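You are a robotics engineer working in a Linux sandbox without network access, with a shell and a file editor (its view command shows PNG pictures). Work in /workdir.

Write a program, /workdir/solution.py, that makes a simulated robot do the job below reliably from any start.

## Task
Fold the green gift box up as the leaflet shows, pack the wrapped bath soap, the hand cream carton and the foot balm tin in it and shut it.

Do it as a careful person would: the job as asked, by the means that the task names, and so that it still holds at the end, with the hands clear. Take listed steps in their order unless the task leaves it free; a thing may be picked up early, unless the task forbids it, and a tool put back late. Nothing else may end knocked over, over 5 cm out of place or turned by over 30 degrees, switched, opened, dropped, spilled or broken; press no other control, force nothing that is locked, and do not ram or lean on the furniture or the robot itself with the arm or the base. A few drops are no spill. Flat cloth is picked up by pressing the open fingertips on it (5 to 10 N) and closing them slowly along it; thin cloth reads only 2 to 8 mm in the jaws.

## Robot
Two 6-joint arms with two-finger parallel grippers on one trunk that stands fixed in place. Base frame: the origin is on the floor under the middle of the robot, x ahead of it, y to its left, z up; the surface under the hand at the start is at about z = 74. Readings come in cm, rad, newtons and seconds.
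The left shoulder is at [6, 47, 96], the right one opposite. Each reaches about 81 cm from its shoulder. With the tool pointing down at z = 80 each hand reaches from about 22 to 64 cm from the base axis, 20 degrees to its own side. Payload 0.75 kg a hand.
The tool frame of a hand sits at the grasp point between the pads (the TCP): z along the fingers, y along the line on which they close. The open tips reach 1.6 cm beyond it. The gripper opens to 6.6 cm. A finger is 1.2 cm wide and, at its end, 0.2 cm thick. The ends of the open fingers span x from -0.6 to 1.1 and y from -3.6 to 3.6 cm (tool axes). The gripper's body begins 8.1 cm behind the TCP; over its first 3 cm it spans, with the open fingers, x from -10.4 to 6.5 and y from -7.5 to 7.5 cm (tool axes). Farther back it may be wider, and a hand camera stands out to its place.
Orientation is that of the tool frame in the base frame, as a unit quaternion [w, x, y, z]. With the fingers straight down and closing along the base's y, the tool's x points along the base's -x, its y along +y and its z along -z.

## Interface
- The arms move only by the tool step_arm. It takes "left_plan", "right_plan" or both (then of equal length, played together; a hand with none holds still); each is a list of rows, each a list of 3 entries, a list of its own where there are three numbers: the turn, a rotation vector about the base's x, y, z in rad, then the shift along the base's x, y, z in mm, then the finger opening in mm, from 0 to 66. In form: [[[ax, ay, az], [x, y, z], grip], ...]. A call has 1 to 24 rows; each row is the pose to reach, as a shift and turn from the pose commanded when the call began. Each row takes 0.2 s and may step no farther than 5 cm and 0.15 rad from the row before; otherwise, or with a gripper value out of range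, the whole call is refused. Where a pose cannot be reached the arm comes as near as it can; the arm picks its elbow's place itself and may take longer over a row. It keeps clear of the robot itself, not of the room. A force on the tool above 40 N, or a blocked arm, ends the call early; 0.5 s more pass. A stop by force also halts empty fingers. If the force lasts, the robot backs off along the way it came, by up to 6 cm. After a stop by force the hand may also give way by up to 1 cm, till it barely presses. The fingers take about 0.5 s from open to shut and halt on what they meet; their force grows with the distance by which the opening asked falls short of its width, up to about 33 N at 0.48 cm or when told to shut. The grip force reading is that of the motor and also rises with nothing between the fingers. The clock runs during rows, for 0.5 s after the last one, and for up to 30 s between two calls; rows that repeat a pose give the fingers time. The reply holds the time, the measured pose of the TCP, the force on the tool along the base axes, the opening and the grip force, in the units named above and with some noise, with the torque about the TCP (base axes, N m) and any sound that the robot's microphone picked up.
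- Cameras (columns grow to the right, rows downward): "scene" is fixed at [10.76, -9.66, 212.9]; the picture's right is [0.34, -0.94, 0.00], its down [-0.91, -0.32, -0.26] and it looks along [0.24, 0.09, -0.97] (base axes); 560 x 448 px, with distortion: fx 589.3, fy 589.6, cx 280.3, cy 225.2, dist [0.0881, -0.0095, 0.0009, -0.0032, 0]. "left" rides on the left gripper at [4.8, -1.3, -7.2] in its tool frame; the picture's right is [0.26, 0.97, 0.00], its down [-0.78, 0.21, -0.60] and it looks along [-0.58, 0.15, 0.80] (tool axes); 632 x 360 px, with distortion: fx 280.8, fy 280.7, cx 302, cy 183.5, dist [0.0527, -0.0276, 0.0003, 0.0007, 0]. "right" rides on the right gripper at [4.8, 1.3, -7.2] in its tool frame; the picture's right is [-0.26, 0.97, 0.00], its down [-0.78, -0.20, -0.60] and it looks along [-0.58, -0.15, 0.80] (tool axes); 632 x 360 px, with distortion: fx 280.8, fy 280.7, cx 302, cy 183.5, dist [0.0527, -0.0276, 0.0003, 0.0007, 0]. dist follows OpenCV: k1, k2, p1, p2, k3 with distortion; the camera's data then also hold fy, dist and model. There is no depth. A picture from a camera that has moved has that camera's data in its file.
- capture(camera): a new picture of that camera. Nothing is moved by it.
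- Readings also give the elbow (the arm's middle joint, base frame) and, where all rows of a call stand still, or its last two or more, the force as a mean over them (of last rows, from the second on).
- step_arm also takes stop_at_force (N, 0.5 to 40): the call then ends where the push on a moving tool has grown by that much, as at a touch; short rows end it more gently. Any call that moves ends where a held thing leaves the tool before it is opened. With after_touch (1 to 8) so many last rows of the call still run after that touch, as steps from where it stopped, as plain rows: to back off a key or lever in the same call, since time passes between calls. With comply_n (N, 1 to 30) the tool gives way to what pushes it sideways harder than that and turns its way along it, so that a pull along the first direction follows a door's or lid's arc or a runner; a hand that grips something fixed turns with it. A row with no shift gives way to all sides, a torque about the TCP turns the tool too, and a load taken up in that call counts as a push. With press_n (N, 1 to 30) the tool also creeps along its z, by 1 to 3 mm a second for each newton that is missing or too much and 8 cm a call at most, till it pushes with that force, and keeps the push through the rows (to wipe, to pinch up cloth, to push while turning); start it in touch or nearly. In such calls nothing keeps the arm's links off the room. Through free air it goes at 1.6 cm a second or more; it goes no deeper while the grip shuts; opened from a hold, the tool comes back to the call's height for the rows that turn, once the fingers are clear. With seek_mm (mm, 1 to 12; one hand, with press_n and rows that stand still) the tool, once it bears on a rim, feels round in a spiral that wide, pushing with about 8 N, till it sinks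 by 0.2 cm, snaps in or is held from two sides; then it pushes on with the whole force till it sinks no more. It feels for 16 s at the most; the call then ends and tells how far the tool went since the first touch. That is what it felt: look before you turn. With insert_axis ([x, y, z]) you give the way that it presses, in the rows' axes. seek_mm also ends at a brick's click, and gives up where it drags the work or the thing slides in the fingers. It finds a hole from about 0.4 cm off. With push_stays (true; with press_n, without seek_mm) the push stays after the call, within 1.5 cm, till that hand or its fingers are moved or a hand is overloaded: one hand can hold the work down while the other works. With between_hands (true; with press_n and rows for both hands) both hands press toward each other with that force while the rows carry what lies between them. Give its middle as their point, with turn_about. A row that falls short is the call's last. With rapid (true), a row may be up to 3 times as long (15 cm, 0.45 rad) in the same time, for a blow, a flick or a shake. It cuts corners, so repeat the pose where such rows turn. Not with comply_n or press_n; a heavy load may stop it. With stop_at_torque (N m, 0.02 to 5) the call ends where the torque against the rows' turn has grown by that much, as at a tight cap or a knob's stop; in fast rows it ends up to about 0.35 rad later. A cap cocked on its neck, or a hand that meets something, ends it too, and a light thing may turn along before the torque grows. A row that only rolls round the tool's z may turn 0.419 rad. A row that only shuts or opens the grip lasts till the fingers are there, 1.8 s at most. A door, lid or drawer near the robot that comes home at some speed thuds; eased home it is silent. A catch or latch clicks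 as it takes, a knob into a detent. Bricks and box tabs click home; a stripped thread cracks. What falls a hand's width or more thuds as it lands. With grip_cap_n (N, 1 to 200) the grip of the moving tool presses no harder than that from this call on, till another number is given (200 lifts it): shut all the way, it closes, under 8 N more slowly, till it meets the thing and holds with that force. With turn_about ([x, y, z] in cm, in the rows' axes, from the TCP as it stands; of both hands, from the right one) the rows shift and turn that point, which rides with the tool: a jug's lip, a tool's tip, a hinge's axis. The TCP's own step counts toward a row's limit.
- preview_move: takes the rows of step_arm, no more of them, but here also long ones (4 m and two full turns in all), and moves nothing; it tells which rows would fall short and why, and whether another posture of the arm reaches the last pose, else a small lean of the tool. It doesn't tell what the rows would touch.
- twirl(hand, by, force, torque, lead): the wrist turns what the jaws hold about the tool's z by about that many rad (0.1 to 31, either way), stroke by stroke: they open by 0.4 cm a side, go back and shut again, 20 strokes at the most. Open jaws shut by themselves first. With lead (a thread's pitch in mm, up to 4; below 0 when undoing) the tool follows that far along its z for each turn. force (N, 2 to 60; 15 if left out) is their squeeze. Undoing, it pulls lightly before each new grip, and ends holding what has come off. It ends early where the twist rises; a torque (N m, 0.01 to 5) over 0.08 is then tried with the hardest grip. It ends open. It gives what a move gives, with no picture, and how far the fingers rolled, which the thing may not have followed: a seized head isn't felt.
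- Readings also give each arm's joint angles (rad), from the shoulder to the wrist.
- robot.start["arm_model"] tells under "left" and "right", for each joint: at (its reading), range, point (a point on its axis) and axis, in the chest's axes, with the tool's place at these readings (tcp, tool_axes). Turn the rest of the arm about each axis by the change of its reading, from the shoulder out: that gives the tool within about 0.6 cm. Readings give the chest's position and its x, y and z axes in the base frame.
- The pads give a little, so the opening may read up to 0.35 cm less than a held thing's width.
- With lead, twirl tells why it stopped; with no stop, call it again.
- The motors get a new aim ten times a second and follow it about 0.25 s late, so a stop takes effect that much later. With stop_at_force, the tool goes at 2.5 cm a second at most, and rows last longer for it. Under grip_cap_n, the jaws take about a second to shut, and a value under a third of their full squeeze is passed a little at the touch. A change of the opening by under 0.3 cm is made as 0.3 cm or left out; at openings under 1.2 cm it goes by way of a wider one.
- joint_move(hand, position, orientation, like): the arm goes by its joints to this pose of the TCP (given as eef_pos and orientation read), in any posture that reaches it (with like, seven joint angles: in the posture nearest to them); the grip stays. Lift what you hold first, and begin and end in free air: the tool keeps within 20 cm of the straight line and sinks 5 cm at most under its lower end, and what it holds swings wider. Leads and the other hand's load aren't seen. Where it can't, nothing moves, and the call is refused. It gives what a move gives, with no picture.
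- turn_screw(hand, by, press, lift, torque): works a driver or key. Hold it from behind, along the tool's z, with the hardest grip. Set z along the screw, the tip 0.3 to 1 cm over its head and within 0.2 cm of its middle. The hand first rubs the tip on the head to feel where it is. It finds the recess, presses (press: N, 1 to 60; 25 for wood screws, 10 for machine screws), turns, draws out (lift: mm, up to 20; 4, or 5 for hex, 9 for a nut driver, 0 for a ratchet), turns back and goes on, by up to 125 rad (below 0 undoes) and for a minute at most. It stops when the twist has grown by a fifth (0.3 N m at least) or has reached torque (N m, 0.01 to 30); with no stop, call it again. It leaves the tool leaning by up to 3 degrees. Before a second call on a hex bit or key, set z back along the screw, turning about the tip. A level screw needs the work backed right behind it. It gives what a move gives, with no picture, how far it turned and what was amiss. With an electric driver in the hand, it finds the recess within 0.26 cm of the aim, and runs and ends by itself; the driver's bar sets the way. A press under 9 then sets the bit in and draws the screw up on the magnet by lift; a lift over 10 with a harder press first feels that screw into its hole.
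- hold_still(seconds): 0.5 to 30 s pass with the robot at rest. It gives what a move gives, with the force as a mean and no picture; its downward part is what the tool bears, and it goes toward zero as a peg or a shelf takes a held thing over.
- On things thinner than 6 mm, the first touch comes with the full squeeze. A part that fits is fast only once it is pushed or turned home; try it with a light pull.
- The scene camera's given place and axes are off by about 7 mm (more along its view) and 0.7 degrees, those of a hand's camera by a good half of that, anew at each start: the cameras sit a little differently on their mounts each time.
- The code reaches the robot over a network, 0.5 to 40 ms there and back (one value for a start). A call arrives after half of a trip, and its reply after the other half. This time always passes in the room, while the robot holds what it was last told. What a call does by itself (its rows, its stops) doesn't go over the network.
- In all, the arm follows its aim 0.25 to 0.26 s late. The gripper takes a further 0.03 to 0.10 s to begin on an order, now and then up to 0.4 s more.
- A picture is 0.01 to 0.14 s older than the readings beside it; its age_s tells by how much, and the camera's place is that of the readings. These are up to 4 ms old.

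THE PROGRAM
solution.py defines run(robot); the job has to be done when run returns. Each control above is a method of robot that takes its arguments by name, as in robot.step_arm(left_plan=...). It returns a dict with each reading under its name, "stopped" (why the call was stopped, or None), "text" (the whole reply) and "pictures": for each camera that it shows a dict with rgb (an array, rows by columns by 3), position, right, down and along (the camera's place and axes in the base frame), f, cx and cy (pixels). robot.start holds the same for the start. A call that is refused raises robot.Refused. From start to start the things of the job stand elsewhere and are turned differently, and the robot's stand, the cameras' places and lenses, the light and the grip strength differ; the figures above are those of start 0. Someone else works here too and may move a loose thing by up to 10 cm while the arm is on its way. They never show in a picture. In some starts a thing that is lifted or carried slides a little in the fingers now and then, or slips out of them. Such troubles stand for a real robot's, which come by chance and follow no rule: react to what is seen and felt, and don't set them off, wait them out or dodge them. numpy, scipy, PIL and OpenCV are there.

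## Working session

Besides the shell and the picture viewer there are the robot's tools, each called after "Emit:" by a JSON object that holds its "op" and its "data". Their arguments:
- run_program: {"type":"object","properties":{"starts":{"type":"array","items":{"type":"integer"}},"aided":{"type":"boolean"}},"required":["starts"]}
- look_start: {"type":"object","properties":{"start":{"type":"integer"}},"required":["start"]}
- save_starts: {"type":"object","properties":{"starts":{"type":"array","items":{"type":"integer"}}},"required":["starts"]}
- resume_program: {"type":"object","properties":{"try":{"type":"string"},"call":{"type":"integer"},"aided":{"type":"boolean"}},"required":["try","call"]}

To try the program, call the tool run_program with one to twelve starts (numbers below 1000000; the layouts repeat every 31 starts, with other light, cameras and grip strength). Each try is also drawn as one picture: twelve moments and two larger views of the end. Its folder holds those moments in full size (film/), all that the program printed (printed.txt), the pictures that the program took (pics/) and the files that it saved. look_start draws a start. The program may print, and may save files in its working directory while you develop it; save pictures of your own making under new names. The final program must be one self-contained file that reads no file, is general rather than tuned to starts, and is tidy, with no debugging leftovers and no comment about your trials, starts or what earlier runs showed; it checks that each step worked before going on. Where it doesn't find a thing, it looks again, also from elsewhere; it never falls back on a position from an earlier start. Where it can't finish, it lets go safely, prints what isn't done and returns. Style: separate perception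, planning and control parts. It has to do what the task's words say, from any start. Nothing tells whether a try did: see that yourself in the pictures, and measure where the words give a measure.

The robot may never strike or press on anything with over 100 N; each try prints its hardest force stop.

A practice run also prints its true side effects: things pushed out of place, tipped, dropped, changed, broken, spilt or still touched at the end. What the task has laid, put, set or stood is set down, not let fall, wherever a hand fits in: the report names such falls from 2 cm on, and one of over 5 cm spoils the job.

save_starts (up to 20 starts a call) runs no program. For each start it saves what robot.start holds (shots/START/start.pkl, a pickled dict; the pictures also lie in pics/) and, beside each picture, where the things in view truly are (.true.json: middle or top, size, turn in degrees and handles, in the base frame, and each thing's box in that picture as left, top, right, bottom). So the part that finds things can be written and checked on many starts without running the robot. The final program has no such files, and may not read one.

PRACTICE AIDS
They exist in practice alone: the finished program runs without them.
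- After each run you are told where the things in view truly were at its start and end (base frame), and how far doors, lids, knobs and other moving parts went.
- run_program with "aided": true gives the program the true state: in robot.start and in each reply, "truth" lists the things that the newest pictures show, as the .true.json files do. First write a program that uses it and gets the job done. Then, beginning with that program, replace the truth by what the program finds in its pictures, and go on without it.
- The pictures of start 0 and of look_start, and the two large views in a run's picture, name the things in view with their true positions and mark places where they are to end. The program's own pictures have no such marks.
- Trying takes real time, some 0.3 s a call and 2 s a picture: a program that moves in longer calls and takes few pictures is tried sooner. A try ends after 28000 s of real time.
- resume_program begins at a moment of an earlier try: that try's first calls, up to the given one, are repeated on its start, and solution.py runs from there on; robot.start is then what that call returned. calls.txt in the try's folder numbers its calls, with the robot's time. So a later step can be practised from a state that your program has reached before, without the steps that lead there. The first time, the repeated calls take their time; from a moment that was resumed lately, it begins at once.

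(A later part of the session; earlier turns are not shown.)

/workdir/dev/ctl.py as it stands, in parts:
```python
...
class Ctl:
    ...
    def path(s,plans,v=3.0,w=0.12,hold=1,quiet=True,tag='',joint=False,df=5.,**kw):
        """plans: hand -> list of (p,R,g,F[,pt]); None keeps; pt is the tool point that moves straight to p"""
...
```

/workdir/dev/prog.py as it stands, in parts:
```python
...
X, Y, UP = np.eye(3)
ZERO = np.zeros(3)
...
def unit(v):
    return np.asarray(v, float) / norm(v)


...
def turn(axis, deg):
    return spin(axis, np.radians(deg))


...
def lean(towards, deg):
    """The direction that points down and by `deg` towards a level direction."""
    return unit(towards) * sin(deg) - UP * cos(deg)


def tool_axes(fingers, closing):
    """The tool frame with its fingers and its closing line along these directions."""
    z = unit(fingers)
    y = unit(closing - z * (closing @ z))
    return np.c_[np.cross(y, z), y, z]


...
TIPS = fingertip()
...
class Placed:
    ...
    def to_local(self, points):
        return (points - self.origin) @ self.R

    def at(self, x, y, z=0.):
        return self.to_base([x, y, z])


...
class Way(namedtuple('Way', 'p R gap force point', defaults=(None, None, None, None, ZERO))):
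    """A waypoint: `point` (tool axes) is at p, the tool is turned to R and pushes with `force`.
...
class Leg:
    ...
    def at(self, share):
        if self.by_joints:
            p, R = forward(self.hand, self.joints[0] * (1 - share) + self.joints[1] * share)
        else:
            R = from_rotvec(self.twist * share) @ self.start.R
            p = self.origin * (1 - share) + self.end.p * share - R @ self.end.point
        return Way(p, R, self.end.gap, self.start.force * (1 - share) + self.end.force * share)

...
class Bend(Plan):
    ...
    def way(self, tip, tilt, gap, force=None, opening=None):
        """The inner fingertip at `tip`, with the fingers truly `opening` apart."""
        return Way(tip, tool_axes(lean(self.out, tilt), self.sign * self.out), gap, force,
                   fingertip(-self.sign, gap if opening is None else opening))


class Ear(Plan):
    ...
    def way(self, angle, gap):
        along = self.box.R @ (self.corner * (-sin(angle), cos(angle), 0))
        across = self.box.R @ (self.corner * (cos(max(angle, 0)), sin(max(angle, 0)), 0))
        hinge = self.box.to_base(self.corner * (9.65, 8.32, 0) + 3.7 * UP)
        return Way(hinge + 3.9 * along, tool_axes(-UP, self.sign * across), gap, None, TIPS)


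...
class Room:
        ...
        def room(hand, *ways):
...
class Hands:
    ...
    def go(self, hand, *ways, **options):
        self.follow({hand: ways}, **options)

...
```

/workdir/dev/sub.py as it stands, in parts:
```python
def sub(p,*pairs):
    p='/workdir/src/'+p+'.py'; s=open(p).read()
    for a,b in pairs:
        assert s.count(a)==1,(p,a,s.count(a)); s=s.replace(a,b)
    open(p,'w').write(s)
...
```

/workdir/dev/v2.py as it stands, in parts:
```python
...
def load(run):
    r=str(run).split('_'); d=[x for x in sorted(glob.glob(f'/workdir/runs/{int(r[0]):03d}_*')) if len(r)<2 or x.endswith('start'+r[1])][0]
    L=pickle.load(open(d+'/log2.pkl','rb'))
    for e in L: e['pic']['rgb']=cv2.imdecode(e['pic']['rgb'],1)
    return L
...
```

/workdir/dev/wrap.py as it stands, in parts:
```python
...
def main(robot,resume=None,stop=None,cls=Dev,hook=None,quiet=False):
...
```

```bash
cd /workdir; sed -n 1,330p src/d_plan.py
```

```text
# ---------------------------------------------------------------- planning

PRESSING_JOINT_STEP = 0.11


class Way(namedtuple('Way', 'p R gap force point', defaults=(None, None, None, None, ZERO))):
    """A waypoint: `point` (tool axes) is at p, the tool is turned to R and pushes with `force`.

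    What is None stays as it was.
    """

    def tcp(self):
        return self.p - self.R @ self.point

    def shifted(self, by):
        return self._replace(p=self.p + by)


class Leg:
    """The way from one waypoint to the next: straight for its point, or straight in the joints."""

    def __init__(self, hand, start, way, by_joints):
        self.hand, self.start, self.by_joints = hand, start, by_joints
        self.origin = start.p + start.R @ way.point
        self.end = Way(*(old if new is None else new for old, new in zip(start._replace(p=self.origin), way[:4])),
                       way.point)
        self.twist = to_rotvec(self.end.R @ start.R.T)
        self.joints = [inverse(hand, w.tcp(), w.R) for w in (start, self.end)]

    def at(self, share):
        if self.by_joints:
            p, R = forward(self.hand, self.joints[0] * (1 - share) + self.joints[1] * share)
        else:
            R = from_rotvec(self.twist * share) @ self.start.R
            p = self.origin * (1 - share) + self.end.p * share - R @ self.end.point
        return Way(p, R, self.end.gap, self.start.force * (1 - share) + self.end.force * share)

    def rows(self, speed, turn_rate, force_rate):
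        ways = [self.at(share) for share in np.linspace(0, 1, 7 if self.by_joints else 2)]
        most = max(max(norm(b.p - a.p) / speed, norm(to_rotvec(b.R @ a.R.T)) / turn_rate,
                       norm(b.force - a.force) / force_rate) for a, b in zip(ways, ways[1:]))
        swing = np.abs(self.joints[1] - self.joints[0]).max() / PRESSING_JOINT_STEP * self.end.force.any()
        return max(1, int(np.ceil(max(most * (len(ways) - 1), min(swing, 12)) - 1e-6)))


def stacked(ways):
    """The places and axes of the tool at some waypoints, and their widest opening."""
    return np.array([w.tcp() for w in ways]), np.array([w.R for w in ways]), max(w.gap for w in ways)


def placed(points, poses):
    """Points near the origin, turned and shifted by each of the poses."""
    shifts = np.pad(poses[:, None, :2], ((0, 0), (0, 0), (0, 1)))
    return points @ np.swapaxes(turn(UP, poses[:, 2]), 1, 2) + shifts


def apart(balls, others):
    """The gap between two sets of balls."""
    (a, a_radii), (b, b_radii) = balls, others
    return (norm(a[..., None, :] - b.reshape(-1, 3)) - a_radii[:, None] - np.resize(b_radii, b.size // 3)).min((-1, -2))


def wrist_ease(q):
    """How far the wrist keeps from going straight, where it would flip, between a row of joint angles; in cm."""
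    bends = q[..., 4, None] * np.stack([np.cos(q[..., 3]), np.sin(q[..., 3])], -1)
    least = norm(np.linspace(bends[..., :-1, :], bends[..., 1:, :], 12)).min((0, -1))
    return np.where(np.abs(np.diff(q, axis=-2)).max((-1, -2)) < 3, 25 * (least - JOINT_LOW[4]), -9)


def clear_of(balls, cloud):
    return (cKDTree(cloud).query(balls[0])[0] - balls[1]).min(-1)


class Plan:
    """One style of doing a piece of work on the box: the hand and its key waypoints.

    `lifted` are points to which it lifts card, and PUSH is how hard it presses down.
    """
    STYLES, PUSH = (), 8

    def __init__(self, box, *style):
        self.box, self.style, self.liking, self.trust, self.lifted = box, style, 0., 1., box.origin[None]
        self.hand, self.keys = self.lay_out(*style)

    @classmethod
    def options(cls, box, *given):
        return [cls(box, *given, *style) for style in itertools.product(*cls.STYLES)]

    def again(self, box):
        return type(self)(box, *self.style)

    def balls(self):
        return arm_balls(self.hand, *stacked(self.keys))

    def spares_box(self):
        """Whether the hand's body keeps off the table and the box."""
        middles, radii = self.balls()
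        body = (middles[:, 6:], radii[6:])
        return clear_of(body, self.box.cloud()).min() > 0.3 and (body[0][..., 2] - body[1]).min() > TABLE + 0.5


class Bend(Plan):
    """Bends a panel up: the inner finger pins the card by the crease, the outer one lifts the edge."""
    STYLES, PUSH = (HANDS, (1, -1), (0, -3, 3)), 22
    TILT = 48

    def lay_out(self, name, hand, sign, along):
        panel = PANELS[name]
        self.name, self.sign, self.out = name, sign, self.box.R @ panel.outward
        self.width = ((panel.outline - panel.crease) @ panel.outward).max()
        along *= 0.5 if 'wing' in name else 1
        self.crease = self.box.to_base(panel.crease + along * np.cross(UP, panel.outward) + CARD * UP)
        self.liking, raised = -0.1 * abs(along), self.box.folded({name: 45})
        self.lifted = np.vstack([raised.on(n, p.outline) for n, p in PANELS.items() if name in (n, p.parent)])
        near, far = self.crease - 0.8 * self.out, self.crease - 3.6 * self.out
        return hand, [self.way(near + 8 * UP, 0, 66), self.way(near, -2, 66),
                      self.way(near, self.TILT, 58), self.way(far, self.TILT, 12)]

    def way(self, tip, tilt, gap, force=None, opening=None):
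        """The inner fingertip at `tip`, with the fingers truly `opening` apart."""
        return Way(tip, tool_axes(lean(self.out, tilt), self.sign * self.out), gap, force,
                   fingertip(-self.sign, gap if opening is None else opening))


class Ear(Plan):
    """Swings an ear round its upright hinge, held by its top edge."""
    STYLES = ((1, -1),)
    PEAK = 162

    def lay_out(self, name, sign):
        self.name, self.sign, self.corner = name, sign, np.sign(PANELS[name].crease)
        ways = [self.way(angle, 30) for angle in (0, 55, 110, self.PEAK + 5)]
        return 'right' if 'front' in name else 'left', [ways[0].shifted(6 * UP), *ways, ways[2].shifted(6 * UP)]

    def way(self, angle, gap):
        along = self.box.R @ (self.corner * (-sin(angle), cos(angle), 0))
        across = self.box.R @ (self.corner * (cos(max(angle, 0)), sin(max(angle, 0)), 0))
        hinge = self.box.to_base(self.corner * (9.65, 8.32, 0) + 3.7 * UP)
        return Way(hinge + 3.9 * along, tool_axes(-UP, self.sign * across), gap, None, TIPS)


class Pin(Plan):
    """Holds the box down with shut fingers on a level face of it."""
    STYLES, PUSH = ((30, 20), (0, -25, 25), (90, 270, 0, 180)), 22

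    def lay_out(self, hand, spot, tilt, heading, roll):
        towards = self.box.R @ turn(UP, heading) @ Y * MIRROR[hand]
        R = tool_axes(lean(towards, tilt), np.cross(UP, towards)) @ turn(UP, roll)
        self.way = Way(self.box.at(*spot) + 0.6 * abs(R[2, 0]) * UP, R, 0, None, TIPS)
        self.liking = -0.1 * spot[2] - 0.004 * abs(heading) - 0.1 * (roll % 180 == 0)
        return hand, [self.way.shifted(9 * UP), self.way.shifted(4 * UP), self.way]

    def spares_box(self):
        cloud = self.box.cloud()
        standing = np.vstack([cloud[cloud[:, 2] > self.way.p[2] + 1.2], ZERO])
        return super().spares_box() and clear_of(self.balls(), standing).min() > 0.4


class Front(Plan):
    """Rolls the front wall, its top and the inner wall over the ears, with the right hand."""
    STYLES = (((3.3, 12), (5, -4)),)

    def lay_out(self, style):
        self.back, (self.aside, self.slant) = self.box.R[:, 1], style
        self.trust = 1 if self.slant > 0 else 0.15
        return 'right', [self.way(-21.5, 9, 38, 48), self.way(-20.6, 0, 20, 66), self.way(-21, 0.2, 42, 45),
                         self.way(-12, 3.6, -12, 0), self.rolling(-20, 2, 56, 20), self.rolling(-9.6, 3.6, 55, 58),
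                         self.rolling(-8.9, 2.2, -12, 12)]

    def way(self, y, z, tilt, gap, push=None, opening=None):
        """The outer fingertip at y, z in the box's axes; `push` is (backward, downward)."""
        return Way(self.box.at(0, y, z), tool_axes(lean(self.back, tilt), self.back), gap,
                   None if push is None else push[0] * self.back - push[1] * UP,
                   fingertip(-1, gap if opening is None else opening))

    def rolling(self, y, z, tilt, gap, push=None):
        """Like `way`, but off the middle and, when upright, leaning away from the left hand."""
        way = self.way(y, z, tilt, gap, push).shifted(self.aside * self.box.R[:, 0])
        return way._replace(R=turn(self.back, np.interp(tilt, [5, 30], [self.slant, 0])) @ way.R)


class Seat(Plan):
    """Presses on the wall top with the flat back of a left finger, so that the tabs go into their slots."""
    STYLES = (((-6.3, 0, 1), (-7.2, -8, 1), (-7, 40, -1)),)

    def lay_out(self, style):
        x, heading, sign = style
        towards = self.box.R @ turn(UP, heading) @ -Y
        R = tool_axes(lean(towards, 61), sign * UP)
        self.way = Way(self.box.at(x, -8.1, 5.85), R, 0, None, np.array([0.3, -0.95 * sign, -0.3]))
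        return 'left', [self.way.shifted(4 * UP - 3 * towards), self.way]


class LidLift(Plan):
    """Lifts the lid by its flap with the left hand, pulling it straight so that the back wall's crease bends."""
    STYLES = ((1, -1), (-45, -30))
    TOP = 62

    def lay_out(self, sign, steepest):
        self.sign, self.steepest, self.flap = sign, steepest, max(self.box.angles['lid flap'], 60)
        self.rest = max(self.box.angles['back wall'] + 0.75 * self.box.angles['lid'], 0)
        self.liking = -0.05 * (steepest + 45)
        return 'left', [self.way(0, 30).shifted(6 * UP)] + [self.way(a, 30) for a in (0, self.TOP / 2, self.TOP)]

    def way(self, angle, gap, pull=0.):
        box = self.box.folded({'back wall': angle, 'lid': min(0.3 * angle, 8), 'lid flap': self.flap})
        back = box.R[:, 1]
        R = tool_axes(lean(-back, max(90 - self.flap - angle, self.steepest)), self.sign * back)
        return Way(box.on('lid flap', (0, 32.3, 0)), R, gap, box.frames['lid'][0] @ (0, pull, 0.3 * pull), TIPS)


class LidPush(Plan):
    """Pushes the lid from behind with the left hand."""
    STYLES = ((1, -1),)

    def lay_out(self, sign):
        self.sign, self.back = sign, self.box.R[:, 1]
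        under = self.way(9, 12, 13, 2.6, 55)
        return 'left', [under.shifted(13 * self.back + 12 * UP), under.shifted(6.5 * self.back + 3.5 * UP), under,
                        self.way(96, 15, 4.3, 0.2, 52), self.straddle(54), self.straddle(85)]

    def axes(self, tilt):
        return tool_axes(lean(-self.back, tilt), self.sign * self.back)

    def way(self, wall, lid, up, behind, tilt):
        """The shut fingers `up` cm from the lid's crease and `behind` its outside."""
        box = self.box.folded({'back wall': wall, 'lid': lid})
        return Way(box.on('lid', (0, 13.96 + up, -behind)) + 0.2 * UP, self.axes(tilt), 0, None, TIPS)

    def straddle(self, lid, forward=0., down=0.):
        """One finger on the lid and the other behind the back wall."""
        tip = self.way(90, lid, 4.3, CARD / 2, 0).p
        tilt = np.clip(34 + (70 - lid) * 0.55, 22, 50)
        gap = min((8.85 - self.box.to_local(tip)[1]) / cos(tilt) * 10, 66)
        return Way(tip, self.axes(tilt), gap, -forward * self.back - down * UP, fingertip(-self.sign, gap))


class Tuck(Plan):
    """Steadies the front wall, then guides the lid's flap in, with the right hand's shut fingers."""
    STYLES = ((1, -1),)

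    def lay_out(self, sign):
        self.back = self.box.R[:, 1]
        self.R = tool_axes(lean(self.back, 45), sign * self.back)
        return 'right', [self.way(-10, 12), self.way(-8.6, 5.7), self.way(-12, 7), self.way(-5.5, 5.7)]

    def way(self, y, z):
        return Way(self.box.at(0, y, z), self.R, 0, None, TIPS)

    def on_flap(self, lid, flap, before=0., push=0.):
        """The fingertips on the outside of the flap, by its free edge."""
        box = self.box.folded({'back wall': 89, 'lid': lid, 'lid flap': flap})
        return Way(box.on('lid flap', (0, 34.5, -CARD / 2 - before)), self.R, 0, push * self.back, TIPS)


class Carry(Plan):
    """Takes the box by a side that stands."""
    STYLES = (HANDS, (1, -1), (0, -4, 4), (0, -20, 20))

    def lay_out(self, name, hand, sign, along, slant):
        panel, R = PANELS[name], self.box.frames[name][0]
        fingers = R @ (Y * sin(slant) - panel.outward * cos(slant))
        self.way = Way(self.box.on(name, panel.crease + 3.6 * panel.outward + along * Y),
                       tool_axes(fingers, sign * R[:, 2]), 30, None, TIPS)
        self.liking = -0.01 * abs(slant) - 0.03 * abs(along)
        return hand, [self.way.shifted(7 * UP), self.way]


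class Drag(Plan):
    """Slides the flat blank with both fingertips on its floor."""
    STYLES = (HANDS, (1, -1), range(0, 360, 45), (0, 20, 35))

    def lay_out(self, hand, sign, heading, tilt):
        towards = self.box.R @ turn(UP, heading) @ X
        R = tool_axes(lean(towards, tilt), sign * np.cross(UP, towards))
        self.way, self.liking = Way(self.box.at(0, 0, CARD), R, 66, None, TIPS), -0.01 * tilt
        return hand, [self.way.shifted(8 * UP), self.way]


class Transfer:
    """Takes a good across its width and sets it down as `target`, on the table or in a box.

    Into a box it is lowered a little too far back and then brought forward, so that it lands on nothing.
    """

    def __init__(self, good, target, box, hand, sign, slant):
        self.good, self.target, self.box, self.hand, self.style = good, target, box, hand, (hand, sign, slant)
        self.pick, self.place = (
            Way(g.at(0.6 * sin(slant), 0, z + 0.6 + 0.3 * abs(sin(slant))),
                tool_axes(lean(g.R[:, 0], slant), sign * g.R[:, 1]), min(10 * good.width + spare, 66), None, TIPS)
            for g, z, spare in ((good, 0, 20), (target, CARD if box else 0, 10)))
        self.entry = self.place.shifted(box.R[:, 1] if box else ZERO)
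        self.lookout, self.review = (way.shifted(way.R @ (2.5, 0, -9 - 0.07 * slant))._replace(gap=66)
                                     for way in (self.pick, self.place))
        self.load, self.bulk = ((points - self.pick.tcp()) @ self.pick.R
                                for points in (good.ring(GOOD_HEIGHT / 2, 0.8), good.bulk()))

    def again(self, good, target):
        """The same style for slightly different poses."""
        def like(new, old):
            return new.moved((*new.pose[:2], old.pose[2] + wrap(new.pose[2] - old.pose[2], 180)))

        good = good.moved((*good.pose[:2], self.good.pose[2])) if good.name == 'tin' else like(good, self.good)
        return Transfer(good, like(target, self.target), self.box, *self.style)


class Pack(Plan):
    """Reaches a good's place in the box with the right hand."""
    STYLES = ((0, 12, 24, 34, 44),)

    def lay_out(self, name, slant):
        place = packed_places(self.box, name)[0]
        transfer = Transfer(place, place, self.box, 'right', 1, slant)
        return 'right', [transfer.entry.shifted(9 * UP), transfer.entry, transfer.place]


GRID = np.stack(np.meshgrid(np.arange(26, 58, 1.5), np.arange(-16, 32, 2.)), -1).reshape(-1, 2)
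HANDY, MIDDLE = np.array([[44., -28., TABLE], [40., -15., TABLE]])
PACKING = {'soap': (2.6, -2.5), 'carton': (-4, -0.6), 'tin': (1.8, 5)}
PARKING = {hand: Way(np.array([33., -42 * MIRROR[hand], 101]), DOWN, 66) for hand in HANDS}


def packed_places(box, name):
    return [Good(name, *box.at(*PACKING[name])[:2], box.pose[2] + by) for by in (90, 270)]


class Room:
    """What is known to stand on the table, and the choices that follow from it."""
    ENOUGH, PLENTY = 0.8, 2.5
```

```bash
cd /workdir; cat dev/tfree.py; cat dev/wrap.py; cat dev/tres.py; cat dev/stub.py; cat dev/lg.sh
```

```text
from wrap import *
def hook(job):
    H=job.hands; S=H.robot; a=H['right']; b=job.box; tuck=Tuck(b,1); H.wait(0.5)
    def st(tag):
        H.capture('scene'); t=S.truth['green gift box']; w=S.truth['wall top']
        print(tag,'tip',b.to_local(a.at(TIPS)),'F',np.round(np.array(S.last['right_wrist_force'])@b.R),'g%.0f'%a.gap,'box',t['centre'],t['tilt'],'top',w['centre'],w['now'])
    st('start'); tip=a.at(TIPS); R=a.goal.R
    def test(tag):
        H.go('right',Way(force=ZERO),Way(tip+1.8*UP,R,point=TIPS),speed=1); st(tag)
        if S.truth['wall top']['centre'][2]<79.9: return True
        H.go('right',Way(tip,R,gap=0,force=-4*UP,point=TIPS),speed=1)
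    if test('plain'): return
    H.go('right',Way(force=ZERO),Way(tip-2.5*R[:,2],R,point=TIPS),speed=3); st('axis')
    H.go('right',Way(tip,R,force=-4*UP,point=TIPS),speed=1)
    if test('after axis'): return
    for deg in (10,20,35):
        H.go('right',Way(tip,turn(b.R[:,0],-deg)@R,force=-6*UP,point=TIPS),Way(tip+1.8*UP,force=ZERO,point=TIPS),speed=1); st(f'upright {deg} {np.degrees(np.arcsin(a.pose()[1][:,2]@b.R[:,1])):.0f}')
        if S.truth['wall top']['centre'][2]<79.9: return
    H.go('right',Way(tip,R,force=-4*UP,point=TIPS),speed=1)
    H.go('right',Way(gap=10),hold=3); 
    if test('open'): return
def go(robot): main(robot,resume=(144,1000,395),hook=hook)
"""dev wrapper: logging, truth comparison, checkpoints"""
import sys,pickle,glob,time,traceback,re; sys.path.insert(0,'/workdir/dev')
import numpy as np, prog, model
from prog import *
np.set_printoptions(precision=1,suppress=True,linewidth=220)
def ab(k): return ''.join(w[0] for w in k.split())
NAMES={'soap':'wrapped bath soap','carton':'hand cream carton','tin':'foot balm tin'}
class Spy:
    def __init__(s,robot): s.r=robot; s.start=robot.start; s.Refused=robot.Refused; s.n=0; s.truth={}; s.note(robot.start); s.pics=[]; s.job=None; s.verbose=False; s.last=robot.start
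    def note(s,r):
        for t in r.get('truth',[]) or []: s.truth[t['name'].replace('green gift box ','')]=dict(t,n=s.n)
    def __getattr__(s,tool):
        def f(**kw):
            r=getattr(s.r,tool)(**kw); s.n+=1; s.note(r)
            if tool!='capture': s.last=r
            ex=[l for l in r['text'].split('\n') if not l.startswith(('t:','left_','right_','chest','left joints','right joints','stops so')) and l.strip()]
            ex=[e for e in ex if s.verbose or 'held thing left' not in e]
            if ex and tool!='capture': print(f'    !{s.n}',[e[:110] for e in ex])
            if tool=='capture':
                c=kw['camera']; J=s.job
                p=dict(r['pictures'][c]); s.pics.append(dict(n=s.n,cam=c,pic=p,truth=dict(s.truth),tag='',state=pickle.dumps((J.eyes,J.room,J.hands.arms))))
            return r
        return f
    def tbox(s):
        if 'green gift box' not in s.truth: return None
        b=model.true_box(s.truth); return Box(*b.c[:2],np.degrees(b.a),{k:v for k,v in b.ang.items() if k!='floor'})
    def angles(s): return ' '.join(f"{ab(k)}={t['now']:.0f}" for k,t in sorted(s.truth.items()) if 'now' in t and abs(t['now'])>1.5)
class Dev(Job):
    def look(self,*hands,hinges=None,drift=0.8):
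        S=self.hands.robot; t0=time.process_time()
        try: return super().look(*hands,hinges=hinges,drift=drift)
        finally:
            T=S.tbox(); b=self.box; who=sys._getframe(1).f_code.co_name
            for e in S.pics[-1-len(hands):]: e['tag']=who; e['box']=b; e['hinges']=hinges; e['drift']=drift
            o=f'  #{S.n} {who} {"".join(h[0] for h in hands)} {b.pose}'
            if T: o+=f' e{b.pose-T.pose} '+' '.join(f'{ab(k)}={b.angles[k]:.0f}/{T.angles[k]:.0f}' for k in hinges or {})
            else: o+=' '+' '.join(f'{ab(k)}={b.angles[k]:.0f}' for k in hinges or {})
            for h in hands:
                a=self.hands[h]; p,R=forward(h,a.q+a.offsets); p2,R2=a.pose(); o+=f' trim{p2-p}{np.degrees(norm(to_rotvec(R2@R.T))):.1f}'
            print(o+f' w{prog.WRONG[-1]:.3f}')
    def spot_goods(self,views,names,near=None):
        m=super().spot_goods(views,names,near); S=self.hands.robot; o=''
        for n in names:
            if n in m: o+=f' {n}:-'; continue
            g=self.room.goods[n]; t=S.truth.get(NAMES[n]); o+=f' {n}{g.pose}'
            if t: d=g.pose-np.r_[t['centre'][:2],t['yaw']]; d[2]=wrap(d[2],180)*(n!='tin'); o+=f"e{d} z{t['centre'][2]} t{t['tilt']}"
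        if names: print(f'  #{S.n} goods'+o)
        return m
    def move_box(self,plan,poses):
        print('  move',type(plan).__name__,plan.style,poses[0],'->',poses[-1]); return super().move_box(plan,poses)
    def choose(self,plans,beside=None):
        p=super().choose(plans,beside)
        if sys._getframe(1).f_code.co_name not in('<listcomp>','make_ready'): print('  plan',type(p).__name__,p.style,round(float(self.room.rate(p)),1),round(float(apart(p.balls(),beside.balls()).min()),1) if beside else '')
        return p
    def bend_once(self,plan,peak,level):
        H=self.hands; f0=H.follow; S=H.robot; out=[]
        def follow(plans,**kw):
            try: f0(plans,**kw)
            finally:
                if sys._getframe(2).f_code.co_name=='bend_once':
                    a=H[plan.hand]; t=a.at(fingertip(-plan.sign,a.gap))
                    out.append('%d(%.1f %.1f g%d/%d)'%(norm(np.array(S.last[plan.hand+'_wrist_force'])),(plan.crease-t)@plan.out,t[2]-74,a.gap,a.squeeze))
        H.follow=follow
        try: return super().bend_once(plan,peak,level)
        finally: H.follow=f0; print('  stroke',round(peak),*out[1:-1])
    def tuck_flap(self,tuck,push,aim):
        H=self.hands; f0=H.follow; S=H.robot; out=[]
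        def follow(plans,**kw):
            f0(plans,**kw); fr=sys._getframe(1); n=[fr.f_code.co_name,fr.f_back.f_code.co_name]
            if 'tuck_flap' in n and 'settle' not in n and 'back wall' in S.truth:
                H.capture('scene'); S.pics[-1]['tag']='tuck'; out.append('%d/%d'%(S.truth['back wall']['now']+S.truth['lid']['now']-90,S.truth['lid flap']['now']))
        H.follow=follow; print("  tuck from",self.box.angles["lid"],aim)
        try: super().tuck_flap(tuck,push,aim)
        finally: H.follow=f0; print('  tuck',*out)
    def check_shut(self,least):
        try: super().check_shut(least)
        finally: print('  check',self.box.pose,'%.0f %.0f'%(self.box.angles['back wall'],self.box.angles['lid']),np.round(prog.WRONG[-2:],3).tolist(),self.hands.robot.angles())
    def peek(self,tag,cam='scene'):
        S=self.hands.robot; self.hands.capture(cam); S.pics[-1]['tag']=tag; T=S.tbox(); o=f'    #{S.n} {tag} '+S.angles()
        if T:
            o+=f' {T.pose}'
            for h in HANDS:
                a=self.hands[h]
                if not self.parked(h): o+=f" {h[0]}{T.to_local(a.at(TIPS))} g{a.gap:.0f}/{a.squeeze:.0f} F{np.array(S.last[h+'_wrist_force']).round().astype(int)}"
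        print(o)
ERR=[]
_bear=Hands.take_bearings
def bear(s,hand):
    a=s[hand]; e=a.pose()[0]-a.goal.p; ERR.append(e)
    if norm(e)>1.2: print('    bearings',hand,e)
    _bear(s,hand)
Hands.take_bearings=bear
prog.WRONG=[0]
_tb=prog.track_box
def tb(*a):
    r=_tb(*a); prog.WRONG.append(r[1]); return r
prog.track_box=tb
def main(robot,resume=None,stop=None,cls=Dev,hook=None,quiet=False):
    S=Spy(robot); marks={}; first=0
    if resume:
        d=sorted(glob.glob(f'/workdir/runs/{resume[0]:03d}_*'))
        d=[x for x in d if len(resume)<3 or x.endswith(f'start{resume[2]}')][0]
        marks=pickle.load(open(d+'/marks.pkl','rb')); first=resume[1]
        if first>20:
            e=[e for e in pickle.load(open(d+'/log2.pkl','rb')) if e['n']==first][0]; S.n=first; first=max(k for k,v in marks.items() if v[0]<=S.n)
            st=pickle.loads(e['state']); st[1].box=e.get('box',st[1].box); blob=pickle.dumps((*st,e['truth'],pickle.loads(marks[first][1])[4]))
        else: S.n,blob=marks[first]
        marks={k:v for k,v in marks.items() if k<=first}
        job=cls.__new__(cls); job.hands=Hands.__new__(Hands); job.hands.robot=S; job.hands.clicks=2*(first>8)
        job.eyes,job.room,job.hands.arms,truth,extra=pickle.loads(blob); job.__dict__.update(extra); S.truth={**truth,**S.truth}
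    else: job=cls(S)
    S.job=job; t0=time.time()
    for k,v in dict(loose={},packed=set(),creased=set()).items(): job.__dict__.setdefault(k,v)
    job.room.__dict__.setdefault('cramped',[])
    import builtins; P=builtins.print; logf=open('log.txt','w')
    if quiet: builtins.print=lambda *a,**k:P(*a,**{**k,'file':logf,'flush':True})
    try:
        if hook: return hook(job)
        for i,(words,step) in enumerate(list(job.steps(robot.start.get('pictures')))):
            if i<first: continue
            marks[i]=(S.n,pickle.dumps((job.eyes,job.room,job.hands.arms,S.truth,{k:v for k,v in job.__dict__.items() if k not in('eyes','room','hands')})))
            if stop is not None and i>=stop: break
            print(f'== {i} #{S.n} {words} [{time.time()-t0:.0f}s] {S.angles()}')
            job.persist(step)
            if i==1: print('  offsets',*[np.degrees(job.room.offsets[h]) for h in HANDS],'leaflet',job.room.leaflet.pose,'box e',job.box.pose-S.tbox().pose if S.tbox() else '')
        else: print('DONE',end=' ')
    except Exception as e:
        print('FAILED',repr(e)); 
        if not isinstance(e,Trouble): print(traceback.format_exc()[-1500:])
    finally:
        if ERR: print('travel err',np.percentile(norm(np.array(ERR)),[50,90,100]),np.mean(ERR,0))
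        print(f'#{S.n} [{time.time()-t0:.0f}s]',S.angles()); pickle.dump(marks,open('marks.pkl','wb'))
        for e in S.pics: e['pic']['rgb']=cv2.imencode('.png',np.asarray(e['pic']['rgb']))[1]
        pickle.dump(S.pics,open('log2.pkl','wb'))
        if quiet:
            builtins.print=P; logf.close(); L=open('log.txt').read().split('\n'); step=''
            for l in L:
                if l.startswith('=='): step=l.split()[1]
                if l.startswith(('Trying','FAILED')): print(step,l[:110])
            print(L[-2])
class Trace(Dev):
    """prints state after each go() made from the named functions"""
    who=('bend_once',); cam=None
    def install(self):
        H=self.hands; f0=H.follow; S=H.robot; me=self
        def follow(plans,**kw):
            f0(plans,**kw)
            fr=sys._getframe(1); names=[]
            while fr and len(names)<4: names.append((fr.f_code.co_name,fr.f_lineno)); fr=fr.f_back
            hit=[n for n in names[:2] if n[0] in me.who]
            if hit and 'settle' not in [n[0] for n in names] and 'travel' not in [n[0] for n in names]:
                h=list(plans)[0]; a=H[h]; H.capture(me.cam or h); S.pics[-1]['tag']=f'{hit[0][0]}:{hit[0][1]}'
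                b=me.box; np.set_printoptions(precision=2)
                print(f"      #{S.n} L{hit[0][1]} {h[0]} +{b.to_local(a.at(fingertip(1,a.gap)))} -{b.to_local(a.at(fingertip(-1,a.gap)))} g{a.gap:.0f}/{a.goal.gap:.0f}/{a.squeeze:.0f} F{np.array(S.last[h+'_wrist_force']).round().astype(int)} T{S.tbox().pose} "+' '.join(f"{ab(k)}={S.truth[k]['now']:.0f}" for k in me.show)); np.set_printoptions(precision=1)
        H.follow=follow
from wrap import *
def when(run,start,n):
    d=glob.glob(f'/workdir/runs/{run:03d}_*start{start}')[0]
    return [float(l.split()[1]) for l in open(d+'/calls.txt') if l.split()[0]==str(n)][0]
def go(robot,*cases,**kw):
    t=robot.start.get('t') or robot.hold_still(seconds=0.5)['t']
    run,start,step,n=min(cases,key=lambda c:abs(when(c[0],c[1],c[3])-t))
    main(robot,resume=(run,step,start),**{'quiet':True,**kw})
import sys; sys.path.insert(0,'/workdir/dev')
from wrap import *
def run(robot): main(robot,quiet=True)
#!/bin/bash
# lg.sh RUN START from to
d=$(ls -d /workdir/runs/$(printf %03d $1)_*start$2)
awk -v a="== $3 " -v b="== ${4:-99} " 'index($0,a)==1{p=1} index($0,b)==1{p=0} p' $d/log.txt | grep -v "${5:- goods }" | sed -e 's/ trim\[[^]]*\][0-9.]*//g' -e 's/ *\[ */[/g' -e 's/  */ /g' -e 's/(the readings are.*//' -e 's/the force on the tool passed its limit/force/' | cut -c1-150
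```

```bash
cd /workdir; cat > tmp/e.py <<'EOF'
import sys; sys.path.insert(0,'dev')
from sub import sub
sub('e_control',('''    def lift_off(self, hand, by, gap=None):''','''    def unhook(self, hand):
        """Right a slanting hand a little on the fingertips that it presses with, for they may have caught in card."""
        arm = self[hand]
        R = turn(unit(np.cross(UP, arm.goal.R[:, 2])), 14) @ arm.goal.R
        self.go(hand, Way(arm.at(TIPS), R, force=-6 * UP, point=TIPS), turn_rate=0.06)

    def lift_off(self, hand, by, gap=None):'''))
sub('g_job',('''        hands.go('right', Way(force=ZERO), tuck.way(-13, 7.5))
        for aim''','''        hands.unhook('right')
        hands.lift_off('right', 1.5 * UP - tuck.back)
        hands.go('right', tuck.way(-13, 7.5))
        for aim'''),
('''speed=0.8, hold=2)
        hands.lift_off('right', 9 * UP)''','''speed=0.8, hold=2)
        hands.unhook('right')
        hands.lift_off('right', 9 * UP)'''))
EOF
python3 tmp/e.py; python3 dev/build.py; python3 - <<'EOF'
import sys; sys.path.insert(0,'/workdir/dev')
from prog import *
R=tool_axes(lean(Y,45),Y); print(R[:,2]); print((turn(unit(np.cross(UP,R[:,2])),14)@R)[:,2])
EOF
grep -n "==" runs/144_*start395/log.txt; cat src/a_head.py | sed -n 1,94p
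```

```text
[ 0.          0.70710678 -0.70710678]
[ 0.          0.51503807 -0.8571673 ]
1:== 13 #887 pack the soap [0s] bw=21 fw=90 iw=89 lbe=88 lfe=90 llw=90 ls=89 lf=75 rbe=88 rfe=90 rlw=91 rs=89 wt=90
11:== 14 #930 pack the carton [35s] bw=21 fw=90 iw=89 lbe=87 lfe=90 llw=90 ls=89 lf=75 rbe=88 rfe=90 rlw=91 rs=89 wt=90
17:== 15 #957 pack the tin [57s] bw=21 fw=90 iw=89 lbe=87 lfe=90 llw=90 ls=89 lf=75 rbe=88 rfe=90 rlw=91 rs=89 wt=90
23:== 16 #986 see that the goods are in the box [78s] bw=21 fw=90 iw=89 lbe=87 lfe=90 llw=90 ls=89 lf=75 rbe=88 rfe=90 rlw=91 rs=89 wt=90
26:== 17 #989 shut the lid [81s] bw=21 fw=90 iw=89 lbe=87 lfe=90 llw=90 ls=89 lf=75 rbe=88 rfe=90 rlw=91 rs=89 wt=90
"""Fold the green gift box, pack the three goods in it and shut it.

The parts, in order: geometry, models (arms, box, goods), perception, planning,
control, skills and the job.  Lengths are in cm, angles in degrees, joint angles
and rotation vectors in rad, finger openings in mm and forces in N.

The box's own axes: the origin is under the middle of its floor, +y points to the
lid, -y to the front wall, z up.  A hinge reads 0 when flat and 90 when folded.
"""
import itertools
import re
from collections import namedtuple

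import cv2
import numpy as np
from scipy.ndimage import binary_opening, binary_propagation, gaussian_filter, label, map_coordinates
from scipy.optimize import least_squares
from scipy.spatial import cKDTree
from scipy.spatial.transform import Rotation


class Trouble(Exception):
    """A step could not be done."""


class Setback(Trouble):
    """A step went wrong, but may be tried again."""


class Cramped(Setback):
    """The hands have no room for a step where the box now stands."""


# ---------------------------------------------------------------- geometry

X, Y, UP = np.eye(3)
ZERO = np.zeros(3)
FLAT = np.array([1., 1., 0.])
DOWN = np.diag([-1., 1., -1.])
TABLE = 74.


def sin(deg):
    return np.sin(np.radians(deg))


def cos(deg):
    return np.cos(np.radians(deg))


def norm(v):
    return np.linalg.norm(v, axis=-1)


def unit(v):
    return np.asarray(v, float) / norm(v)


def wrap(deg, period=360):
    return (deg + period / 2) % period - period / 2


def spin(axis, rad):
    """Rotation matrix (or a stack of them) about a unit axis."""
    x, y, z = axis
    cross = np.array([[0, -z, y], [z, 0, -x], [-y, x, 0]])
    rad = np.asarray(rad, float)[..., None, None]
    return np.eye(3) + np.sin(rad) * cross + (1 - np.cos(rad)) * (cross @ cross)


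def turn(axis, deg):
    return spin(axis, np.radians(deg))


def from_rotvec(w):
    return spin(w / (norm(w) + 1e-12), norm(w))


def to_rotvec(R):
    return Rotation.from_matrix(R).as_rotvec()


def lean(towards, deg):
    """The direction that points down and by `deg` towards a level direction."""
    return unit(towards) * sin(deg) - UP * cos(deg)


def tool_axes(fingers, closing):
    """The tool frame with its fingers and its closing line along these directions."""
    z = unit(fingers)
    y = unit(closing - z * (closing @ z))
    return np.c_[np.cross(y, z), y, z]
```

```bash
cd /workdir; cat > solution.py <<'EOF'
import sys; sys.path.insert(0,'/workdir/dev')
from wrap import *
def run(robot): main(robot,resume=(144,17,395),quiet=True)
EOF
tail -3 runs/144_*start395/calls.txt; head -3 runs/144_*start395/calls.txt; ls runs | tail -5
```

```text
1221 2271.9 s step_arm
1222 2271.9 s capture
1223 2272.0 s capture
1 1.1 s capture
2 3.3 s step_arm
3 5.3 s step_arm
139_start398
142_start393
143_start389
144_start395
145_start395
```

Emit:
{"op": "resume_program", "data": {"try": "144_start395", "call": 989, "aided": true}}

```text
start 395: the program ran to its end; ended at 2044 s after 89 calls; force stops 0; side effects: none; picture: runs/146_start395/film.png
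truly, at the start (base frame, cm): green gift box middle [43.6, 14.6, 74.1], turned 22.0 degrees; wrapped bath soap middle [51.4, -10.8, 75.1], turned -85.0 degrees; green gift box inside top [43.6, 14.8, 74.3], turned 22.0 degrees; hand cream carton middle [35.1, -20.7, 75.1], turned 45.0 degrees; foot balm tin middle [37.2, -10.4, 75.1], turned -15.0 degrees; green gift box back wall middle [39.4, 25.1, 74.1], turned to -0.0 degrees (shut 90.0, open 0.0); green gift box left back ear middle [28.0, 20.4, 74.1], turned to 0.0 degrees (shut 90.0, open 0.0); green gift box left side middle [32.2, 10.0, 74.1], turned to 0.0 degrees (shut 90.0, open 0.0); green gift box left front ear middle [36.5, -0.5, 74.1], turned to -0.0 degrees (shut 90.0, open 0.0); green gift box lid middle [35.3, 35.1, 74.1], turned to 0.0 degrees (shut 90.0, open 0.0); green gift box right back ear middle [50.8, 29.6, 74.1], turned to 0.0 degrees (shut 90.0, open 0.0); green gift box left lid wing middle [24.8, 31.2, 74.1], turned to 0.0 degrees (shut 90.0, open 0.0); green gift box right side middle [55.1, 19.2, 74.1], turned to 0.0 degrees (shut 90.0, open 0.0); green gift box front wall middle [47.9, 4.1, 74.1], turned to -0.0 degrees (shut 90.0, open 0.0); green gift box inner wall middle [50.1, -1.4, 74.1], turned to -0.0 degrees (shut 90.0, open 0.0); green gift box wall top middle [49.0, 1.3, 74.1], turned to -0.0 degrees (shut 90.0, open 0.0)
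truly, at the end (base frame, cm): green gift box back wall middle [40.8, 13.1, 76.8], turned to 87.7 degrees (shut 90.0, open 0.0); green gift box lid middle [40.5, 5.1, 79.3], turned to 93.5 degrees (shut 90.0, open 0.0)
truly, parts that move: green gift box back wall turns from 90 (shut) to 0 (open) degrees: -0 at the start, -0 to 90.6 on the way, 87.7 at the end; green gift box left back ear turns from 90 (shut) to 0 (open) degrees: 0 at the start, 0 to 90.2 on the way, 89.5 at the end; green gift box left side turns from 90 (shut) to 0 (open) degrees: 0 at the start, 0 to 89.6 on the way, 89.6 at the end; green gift box left front ear turns from 90 (shut) to 0 (open) degrees: -0 at the start, -0 to -0 on the way, -0 at the end; green gift box lid turns from 90 (shut) to 0 (open) degrees: 0 at the start, -1.2 to 93.9 on the way, 93.5 at the end; green gift box right back ear turns from 90 (shut) to 0 (open) degrees: 0 at the start, 0 to 93.3 on the way, 89.5 at the end; green gift box left lid wing turns from 90 (shut) to 0 (open) degrees: 0 at the start, 0 to 89.6 on the way, 88.9 at the end; green gift box right side turns from 90 (shut) to 0 (open) degrees: 0 at the start, 0 to 89.6 on the way, 89.6 at the end
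17 Trying again: the flap does not hang where it can be tucked in.
#1078 [124s] bw=88 fw=90 iw=89 lbe=90 lfe=90 llw=89 ls=90 l=94 lf=86 rbe=90 rfe=90 rlw=90 rs=90 wt=90
```

```bash
cd /workdir; dev/lg.sh 146 395 17; cat dev/v2.py
```

```text
== 17 #989 shut the lid[0s] bw=21 fw=90 iw=89 lbe=87 lfe=90 llw=90 ls=89 lf=75 rbe=88 rfe=90 rlw=91 rs=89 wt=90
 plan Tuck (1,) 5.0 
 #992 approach r[39.5 5.8 -1.1] e[-1.5 1.4 1.5] bw=17/21 l=4/-1 w0.000
 plan LidPush (1,) 5.0 
 #1000 approach l[39.5 5.9 -0.5] e[-1.5 1.4 1.9] bw=19/21 l=4/-1 w0.003
Trying again: the flap does not hang where it can be tucked in.
 #1026 look_over[39.3 6. -0.6] e[-1.5 1.3 1.2] bw=47/46 l=46/46 w0.001
 #1029 look_over l[39.3 6. -0.1] e[-1.5 1.3 1.8] bw=48/46 l=45/46 w0.000
 plan Tuck (1,) 5.0 
 #1032 approach r[39.3 6.1 -0.5] e[-1.5 1.4 1.4] bw=47/46 l=45/46 w0.000
 plan LidPush (1,) 5.0 
 #1040 approach l[39.3 6. -0.9] e[-1.5 1.3 1. ] bw=44/46 l=49/46 w0.001
 #1052 swing_lid r[39.3 6. -0.2] e[-1.5 1.3 1.7] w0.000
 tuck from 59 55
 tuck 59/75 60/123 78/123 79/122 81/91 92/88
 check[38.9 5.6 0.2] 87 94[0.002, 0.001] bw=88 fw=90 iw=89 lbe=90 lfe=90 llw=89 ls=90 l=91 lf=89 rbe=90 rfe=90 rlw=90 rs=90 wt=90
 check[38.9 5.6 -0. ] 87 97[0.002, 0.002] bw=88 fw=90 iw=89 lbe=90 lfe=90 llw=89 ls=90 l=94 lf=86 rbe=90 rfe=90 rlw=90 rs=90 wt=90
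DONE travel err[0.4 0.5 0.5][-0.1 0.1 -0.2]
#1078[124s] bw=88 fw=90 iw=89 lbe=90 lfe=90 llw=89 ls=90 l=94 lf=86 rbe=90 rfe=90 rlw=90 rs=90 wt=90
import sys,pickle,glob,cv2,numpy as np; sys.path.insert(0,'/workdir/dev')
from view import montage,bright
def load(run):
    r=str(run).split('_'); d=[x for x in sorted(glob.glob(f'/workdir/runs/{int(r[0]):03d}_*')) if len(r)<2 or x.endswith('start'+r[1])][0]
    L=pickle.load(open(d+'/log2.pkl','rb'))
    for e in L: e['pic']['rgb']=cv2.imdecode(e['pic']['rgb'],1)
    return L
if __name__=='__main__':
    L=load(sys.argv[1]); sel=eval(sys.argv[2]); cols=int(sys.argv[3]) if len(sys.argv)>3 else 3; sc=float(sys.argv[4]) if len(sys.argv)>4 else 0.7
    ims=[]
    for e in L:
        if e['n'] not in sel: continue
        im=e['pic']['rgb'][:,:,::-1]
        if e['cam']!='scene': im=im[::-1,::-1]
        else: im=im[60:420]
        im=bright(im.copy()); cv2.putText(im,f"#{e['n']} {e['cam']} {e['tag']}",(4,18),0,0.6,(0,255,255),2); ims.append(im)
    montage(ims,cols,sc)
```

```bash
cd /workdir; python3 dev/v2.py 146_395 "range(1001,1026)" 3 0.7; grep -n "def find_lid" -A32 src/c_see.py
```

```text
250:def find_lid(view, box):
251-    """The angle of the half-shut lid, from the front, where its bent flap is lit and the inside dark; or None."""
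252-    view.hide(outsides(box, view.position, 'front wall', 'wall top'))
253-    green = (view.green > 0.05) & (view.free > 0)
254-    lit = binary_opening(green & (view.light > max(0.5 * np.percentile(np.r_[view.light[green], 0], 90), 80)),
255-                         np.ones((5, 5)))
256-    patches, count = label(lit)
257-    flap = patches == 1 + np.argmax(np.bincount(patches.ravel(), minlength=count + 2)[1:])
258-    match = Match(view, (2. * flap - 1, view.free), box, 200)
259-    covers = {angle: outsides(box.folded({'lid': angle}), view.position, 'lid', 'lid flap') for angle in range(40, 76)}
260-    angle = min(covers, key=lambda angle: match.cost(covers[angle]))
261-    return angle if flap.sum() > 400 and wrong_share([match], covers[angle]) < 0.35 else None
262-
263-
264-def find_mount(hand, pictures, gap):
265-    """How a hand camera really sits, from the edges of the fingers in its pictures."""
266-    inner, inner_root = np.array([-0.14, -0.05, 1.61]), np.array([-1.38, 0.29, -1.9])
267-    outer, outer_root = np.array([0.81, 0.23, 1.61]), np.array([1.44, 1.45, -1.4])
268-    edges = [(inner, inner_root, np.linspace(0.06, 0.95, 10)), (outer, outer_root, np.linspace(0.06, 0.8, 10)),
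269-             (inner, np.array([0.81, -0.04, 1.61]), np.linspace(0.25, 0.75, 4))]
270-    middle = (inner + inner_root + outer + outer_root) / 4
271-    spots, ahead, within = np.moveaxis(np.array([
272-        (np.array([a + (b - a) * t, a + (b - a) * (t + 0.01), middle]) + Y * gap / 20) * (1, side, 1)
273-        for side in (1, -1) for a, b, shares in edges for t in shares]), 1, 0)
274-    views = [View(picture, np.ones(3), *MOUNTS[hand]) for picture in pictures]
275-    lights, view, sigma = [gaussian_filter(v.light / 3, 0.6) for v in views], views[0], doubt(0.35, 0.23)
276-    for reach in (28, 20, 10, 5, 3, 3):
277-        pixels = view.project(spots)
278-        normals = (view.project(ahead) - pixels)[:, ::-1] * (1, -1)
279-        normals *= (np.sign(((pixels - view.project(within)) * normals).sum(1)) / norm(normals))[:, None]
280-        steps = np.arange(-reach, reach + 0.01, 0.5)
281-        lines = pixels[:, None] + steps[:, None] * normals[:, None]
282-        found = []
```

View /workdir/tmp/v.png

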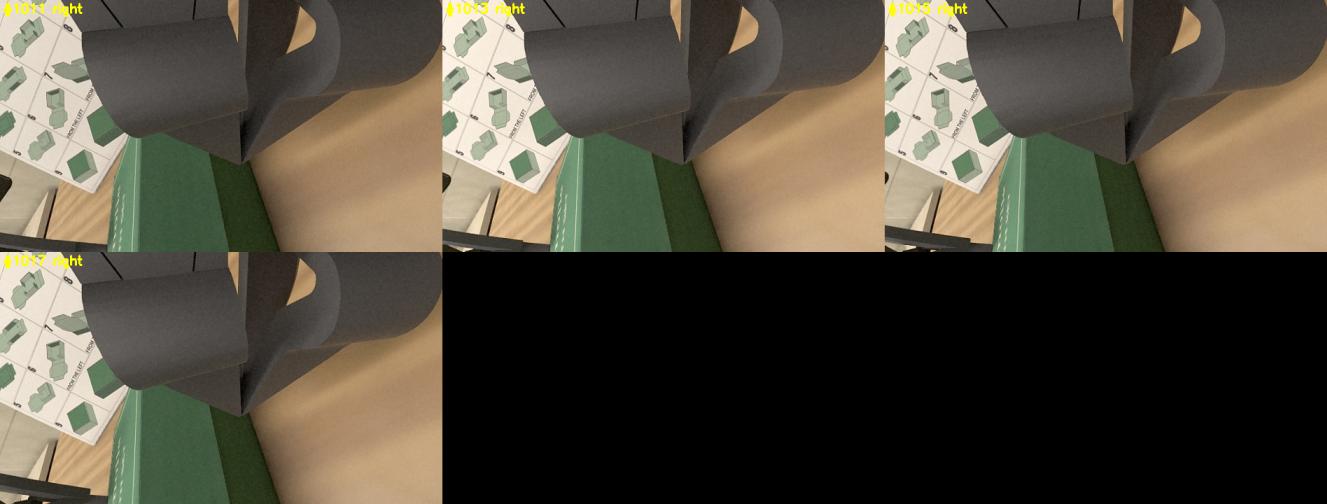

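```bash
cd /workdir; python3 - <<'EOF'
import sys; sys.path.insert(0,'dev')
from v2 import *
import prog
from prog import *
np.set_printoptions(precision=1,suppress=True)
L=load('146_395')
for e in L:
    if 1005<e['n']<1056:
        T=e['truth']; eyes,room,arms=pickle.loads(e['state']); b=room.box
        print(e['n'],e['cam'],{k:(T[k]['now'],T[k]['n']) for k in('back wall','lid','lid flap')},T['green gift box']['centre'],T['green gift box']['tilt'],b.to_local(arms['right'].at(TIPS)),b.to_local(arms['right'].goal.p+arms['right'].goal.R@TIPS))
EOF
python3 dev/v2.py 146_395 "[1011,1017,1048,1049,1050,1051,1052]" 3 0.7
```

```text
1011 right {'back wall': (86.4, 1011), 'lid': (79.4, 1011), 'lid flap': (75.6, 1011)} [41.0, 4.6, 74.1] 0 [ -0.2 -13.2   7.5] [ -0.2 -13.1   7.5]
1013 right {'back wall': (86.4, 1013), 'lid': (79.4, 1013), 'lid flap': (75.5, 1013)} [41.0, 4.6, 74.1] 0 [ -0.2 -13.    7.6] [ -0.1 -12.9   7.6]
1015 right {'back wall': (86.4, 1015), 'lid': (79.4, 1015), 'lid flap': (75.3, 1015)} [41.0, 4.6, 74.1] 0 [ -0.2 -13.    7.6] [ -0.1 -12.9   7.6]
1017 right {'back wall': (86.4, 1017), 'lid': (79.4, 1017), 'lid flap': (75.2, 1017)} [41.0, 4.5, 74.1] 0 [ -0.2 -13.    7.7] [ -0.1 -12.9   7.6]
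1026 scene {'back wall': (46.5, 1026), 'lid': (46.0, 1026), 'lid flap': (75.1, 1026)} [40.8, 4.7, 74.1] 0 [ -6.3 -47.9  25.6] [ -6.4 -48.   25.4]
1028 scene {'back wall': (46.5, 1028), 'lid': (46.0, 1028), 'lid flap': (75.1, 1028)} [40.8, 4.7, 74.1] 0 [ -6.  -48.1  25.6] [ -6.1 -48.1  25.4]
1029 left {'back wall': (46.5, 1029), 'lid': (46.0, 1029), 'lid flap': (75.1, 1029)} [40.8, 4.7, 74.1] 0 [ -6.  -48.1  25.6] [ -6.1 -48.1  25.4]
1031 scene {'back wall': (46.5, 1031), 'lid': (46.0, 1031), 'lid flap': (75.1, 1031)} [40.8, 4.7, 74.1] 0 [ -0.1 -10.   11.7] [  0. -10.  12.]
1032 right {'back wall': (46.5, 1032), 'lid': (46.0, 1032), 'lid flap': (75.1, 1032)} [40.8, 4.7, 74.1] 0 [ -0.1 -10.   11.7] [  0. -10.  12.]
1039 scene {'back wall': (46.5, 1039), 'lid': (46.0, 1039), 'lid flap': (75.1, 1039)} [40.8, 4.7, 74.1] 0 [-0.1 -8.4  5.7] [-0.1 -8.4  5.7]
1040 left {'back wall': (46.5, 1040), 'lid': (46.0, 1040), 'lid flap': (75.1, 1040)} [40.8, 4.7, 74.1] 0 [-0.1 -8.4  5.7] [-0.1 -8.4  5.7]
1050 right {'back wall': (90.2, 1050), 'lid': (59.0, 1050), 'lid flap': (75.0, 1050)} [40.8, 4.7, 74.1] 0 [  0.1 -12.9   7.5] [  0.  -13.    7.5]
1051 scene {'back wall': (90.2, 1051), 'lid': (59.0, 1051), 'lid flap': (75.0, 1051)} [40.8, 4.7, 74.1] 0 [  0.  -12.8   7.5] [ -0.1 -12.8   7.6]
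1052 right {'back wall': (90.2, 1052), 'lid': (59.1, 1052), 'lid flap': (75.0, 1052)} [40.8, 4.7, 74.1] 0 [  0.  -12.8   7.5] [ -0.1 -12.8   7.6]
1054 scene {'back wall': (90.2, 1054), 'lid': (59.3, 1054), 'lid flap': (75.0, 1054)} [40.8, 4.7, 74.1] 0 [-0.3 -8.8 11.5] [ 0.  -8.7 11.7]
```

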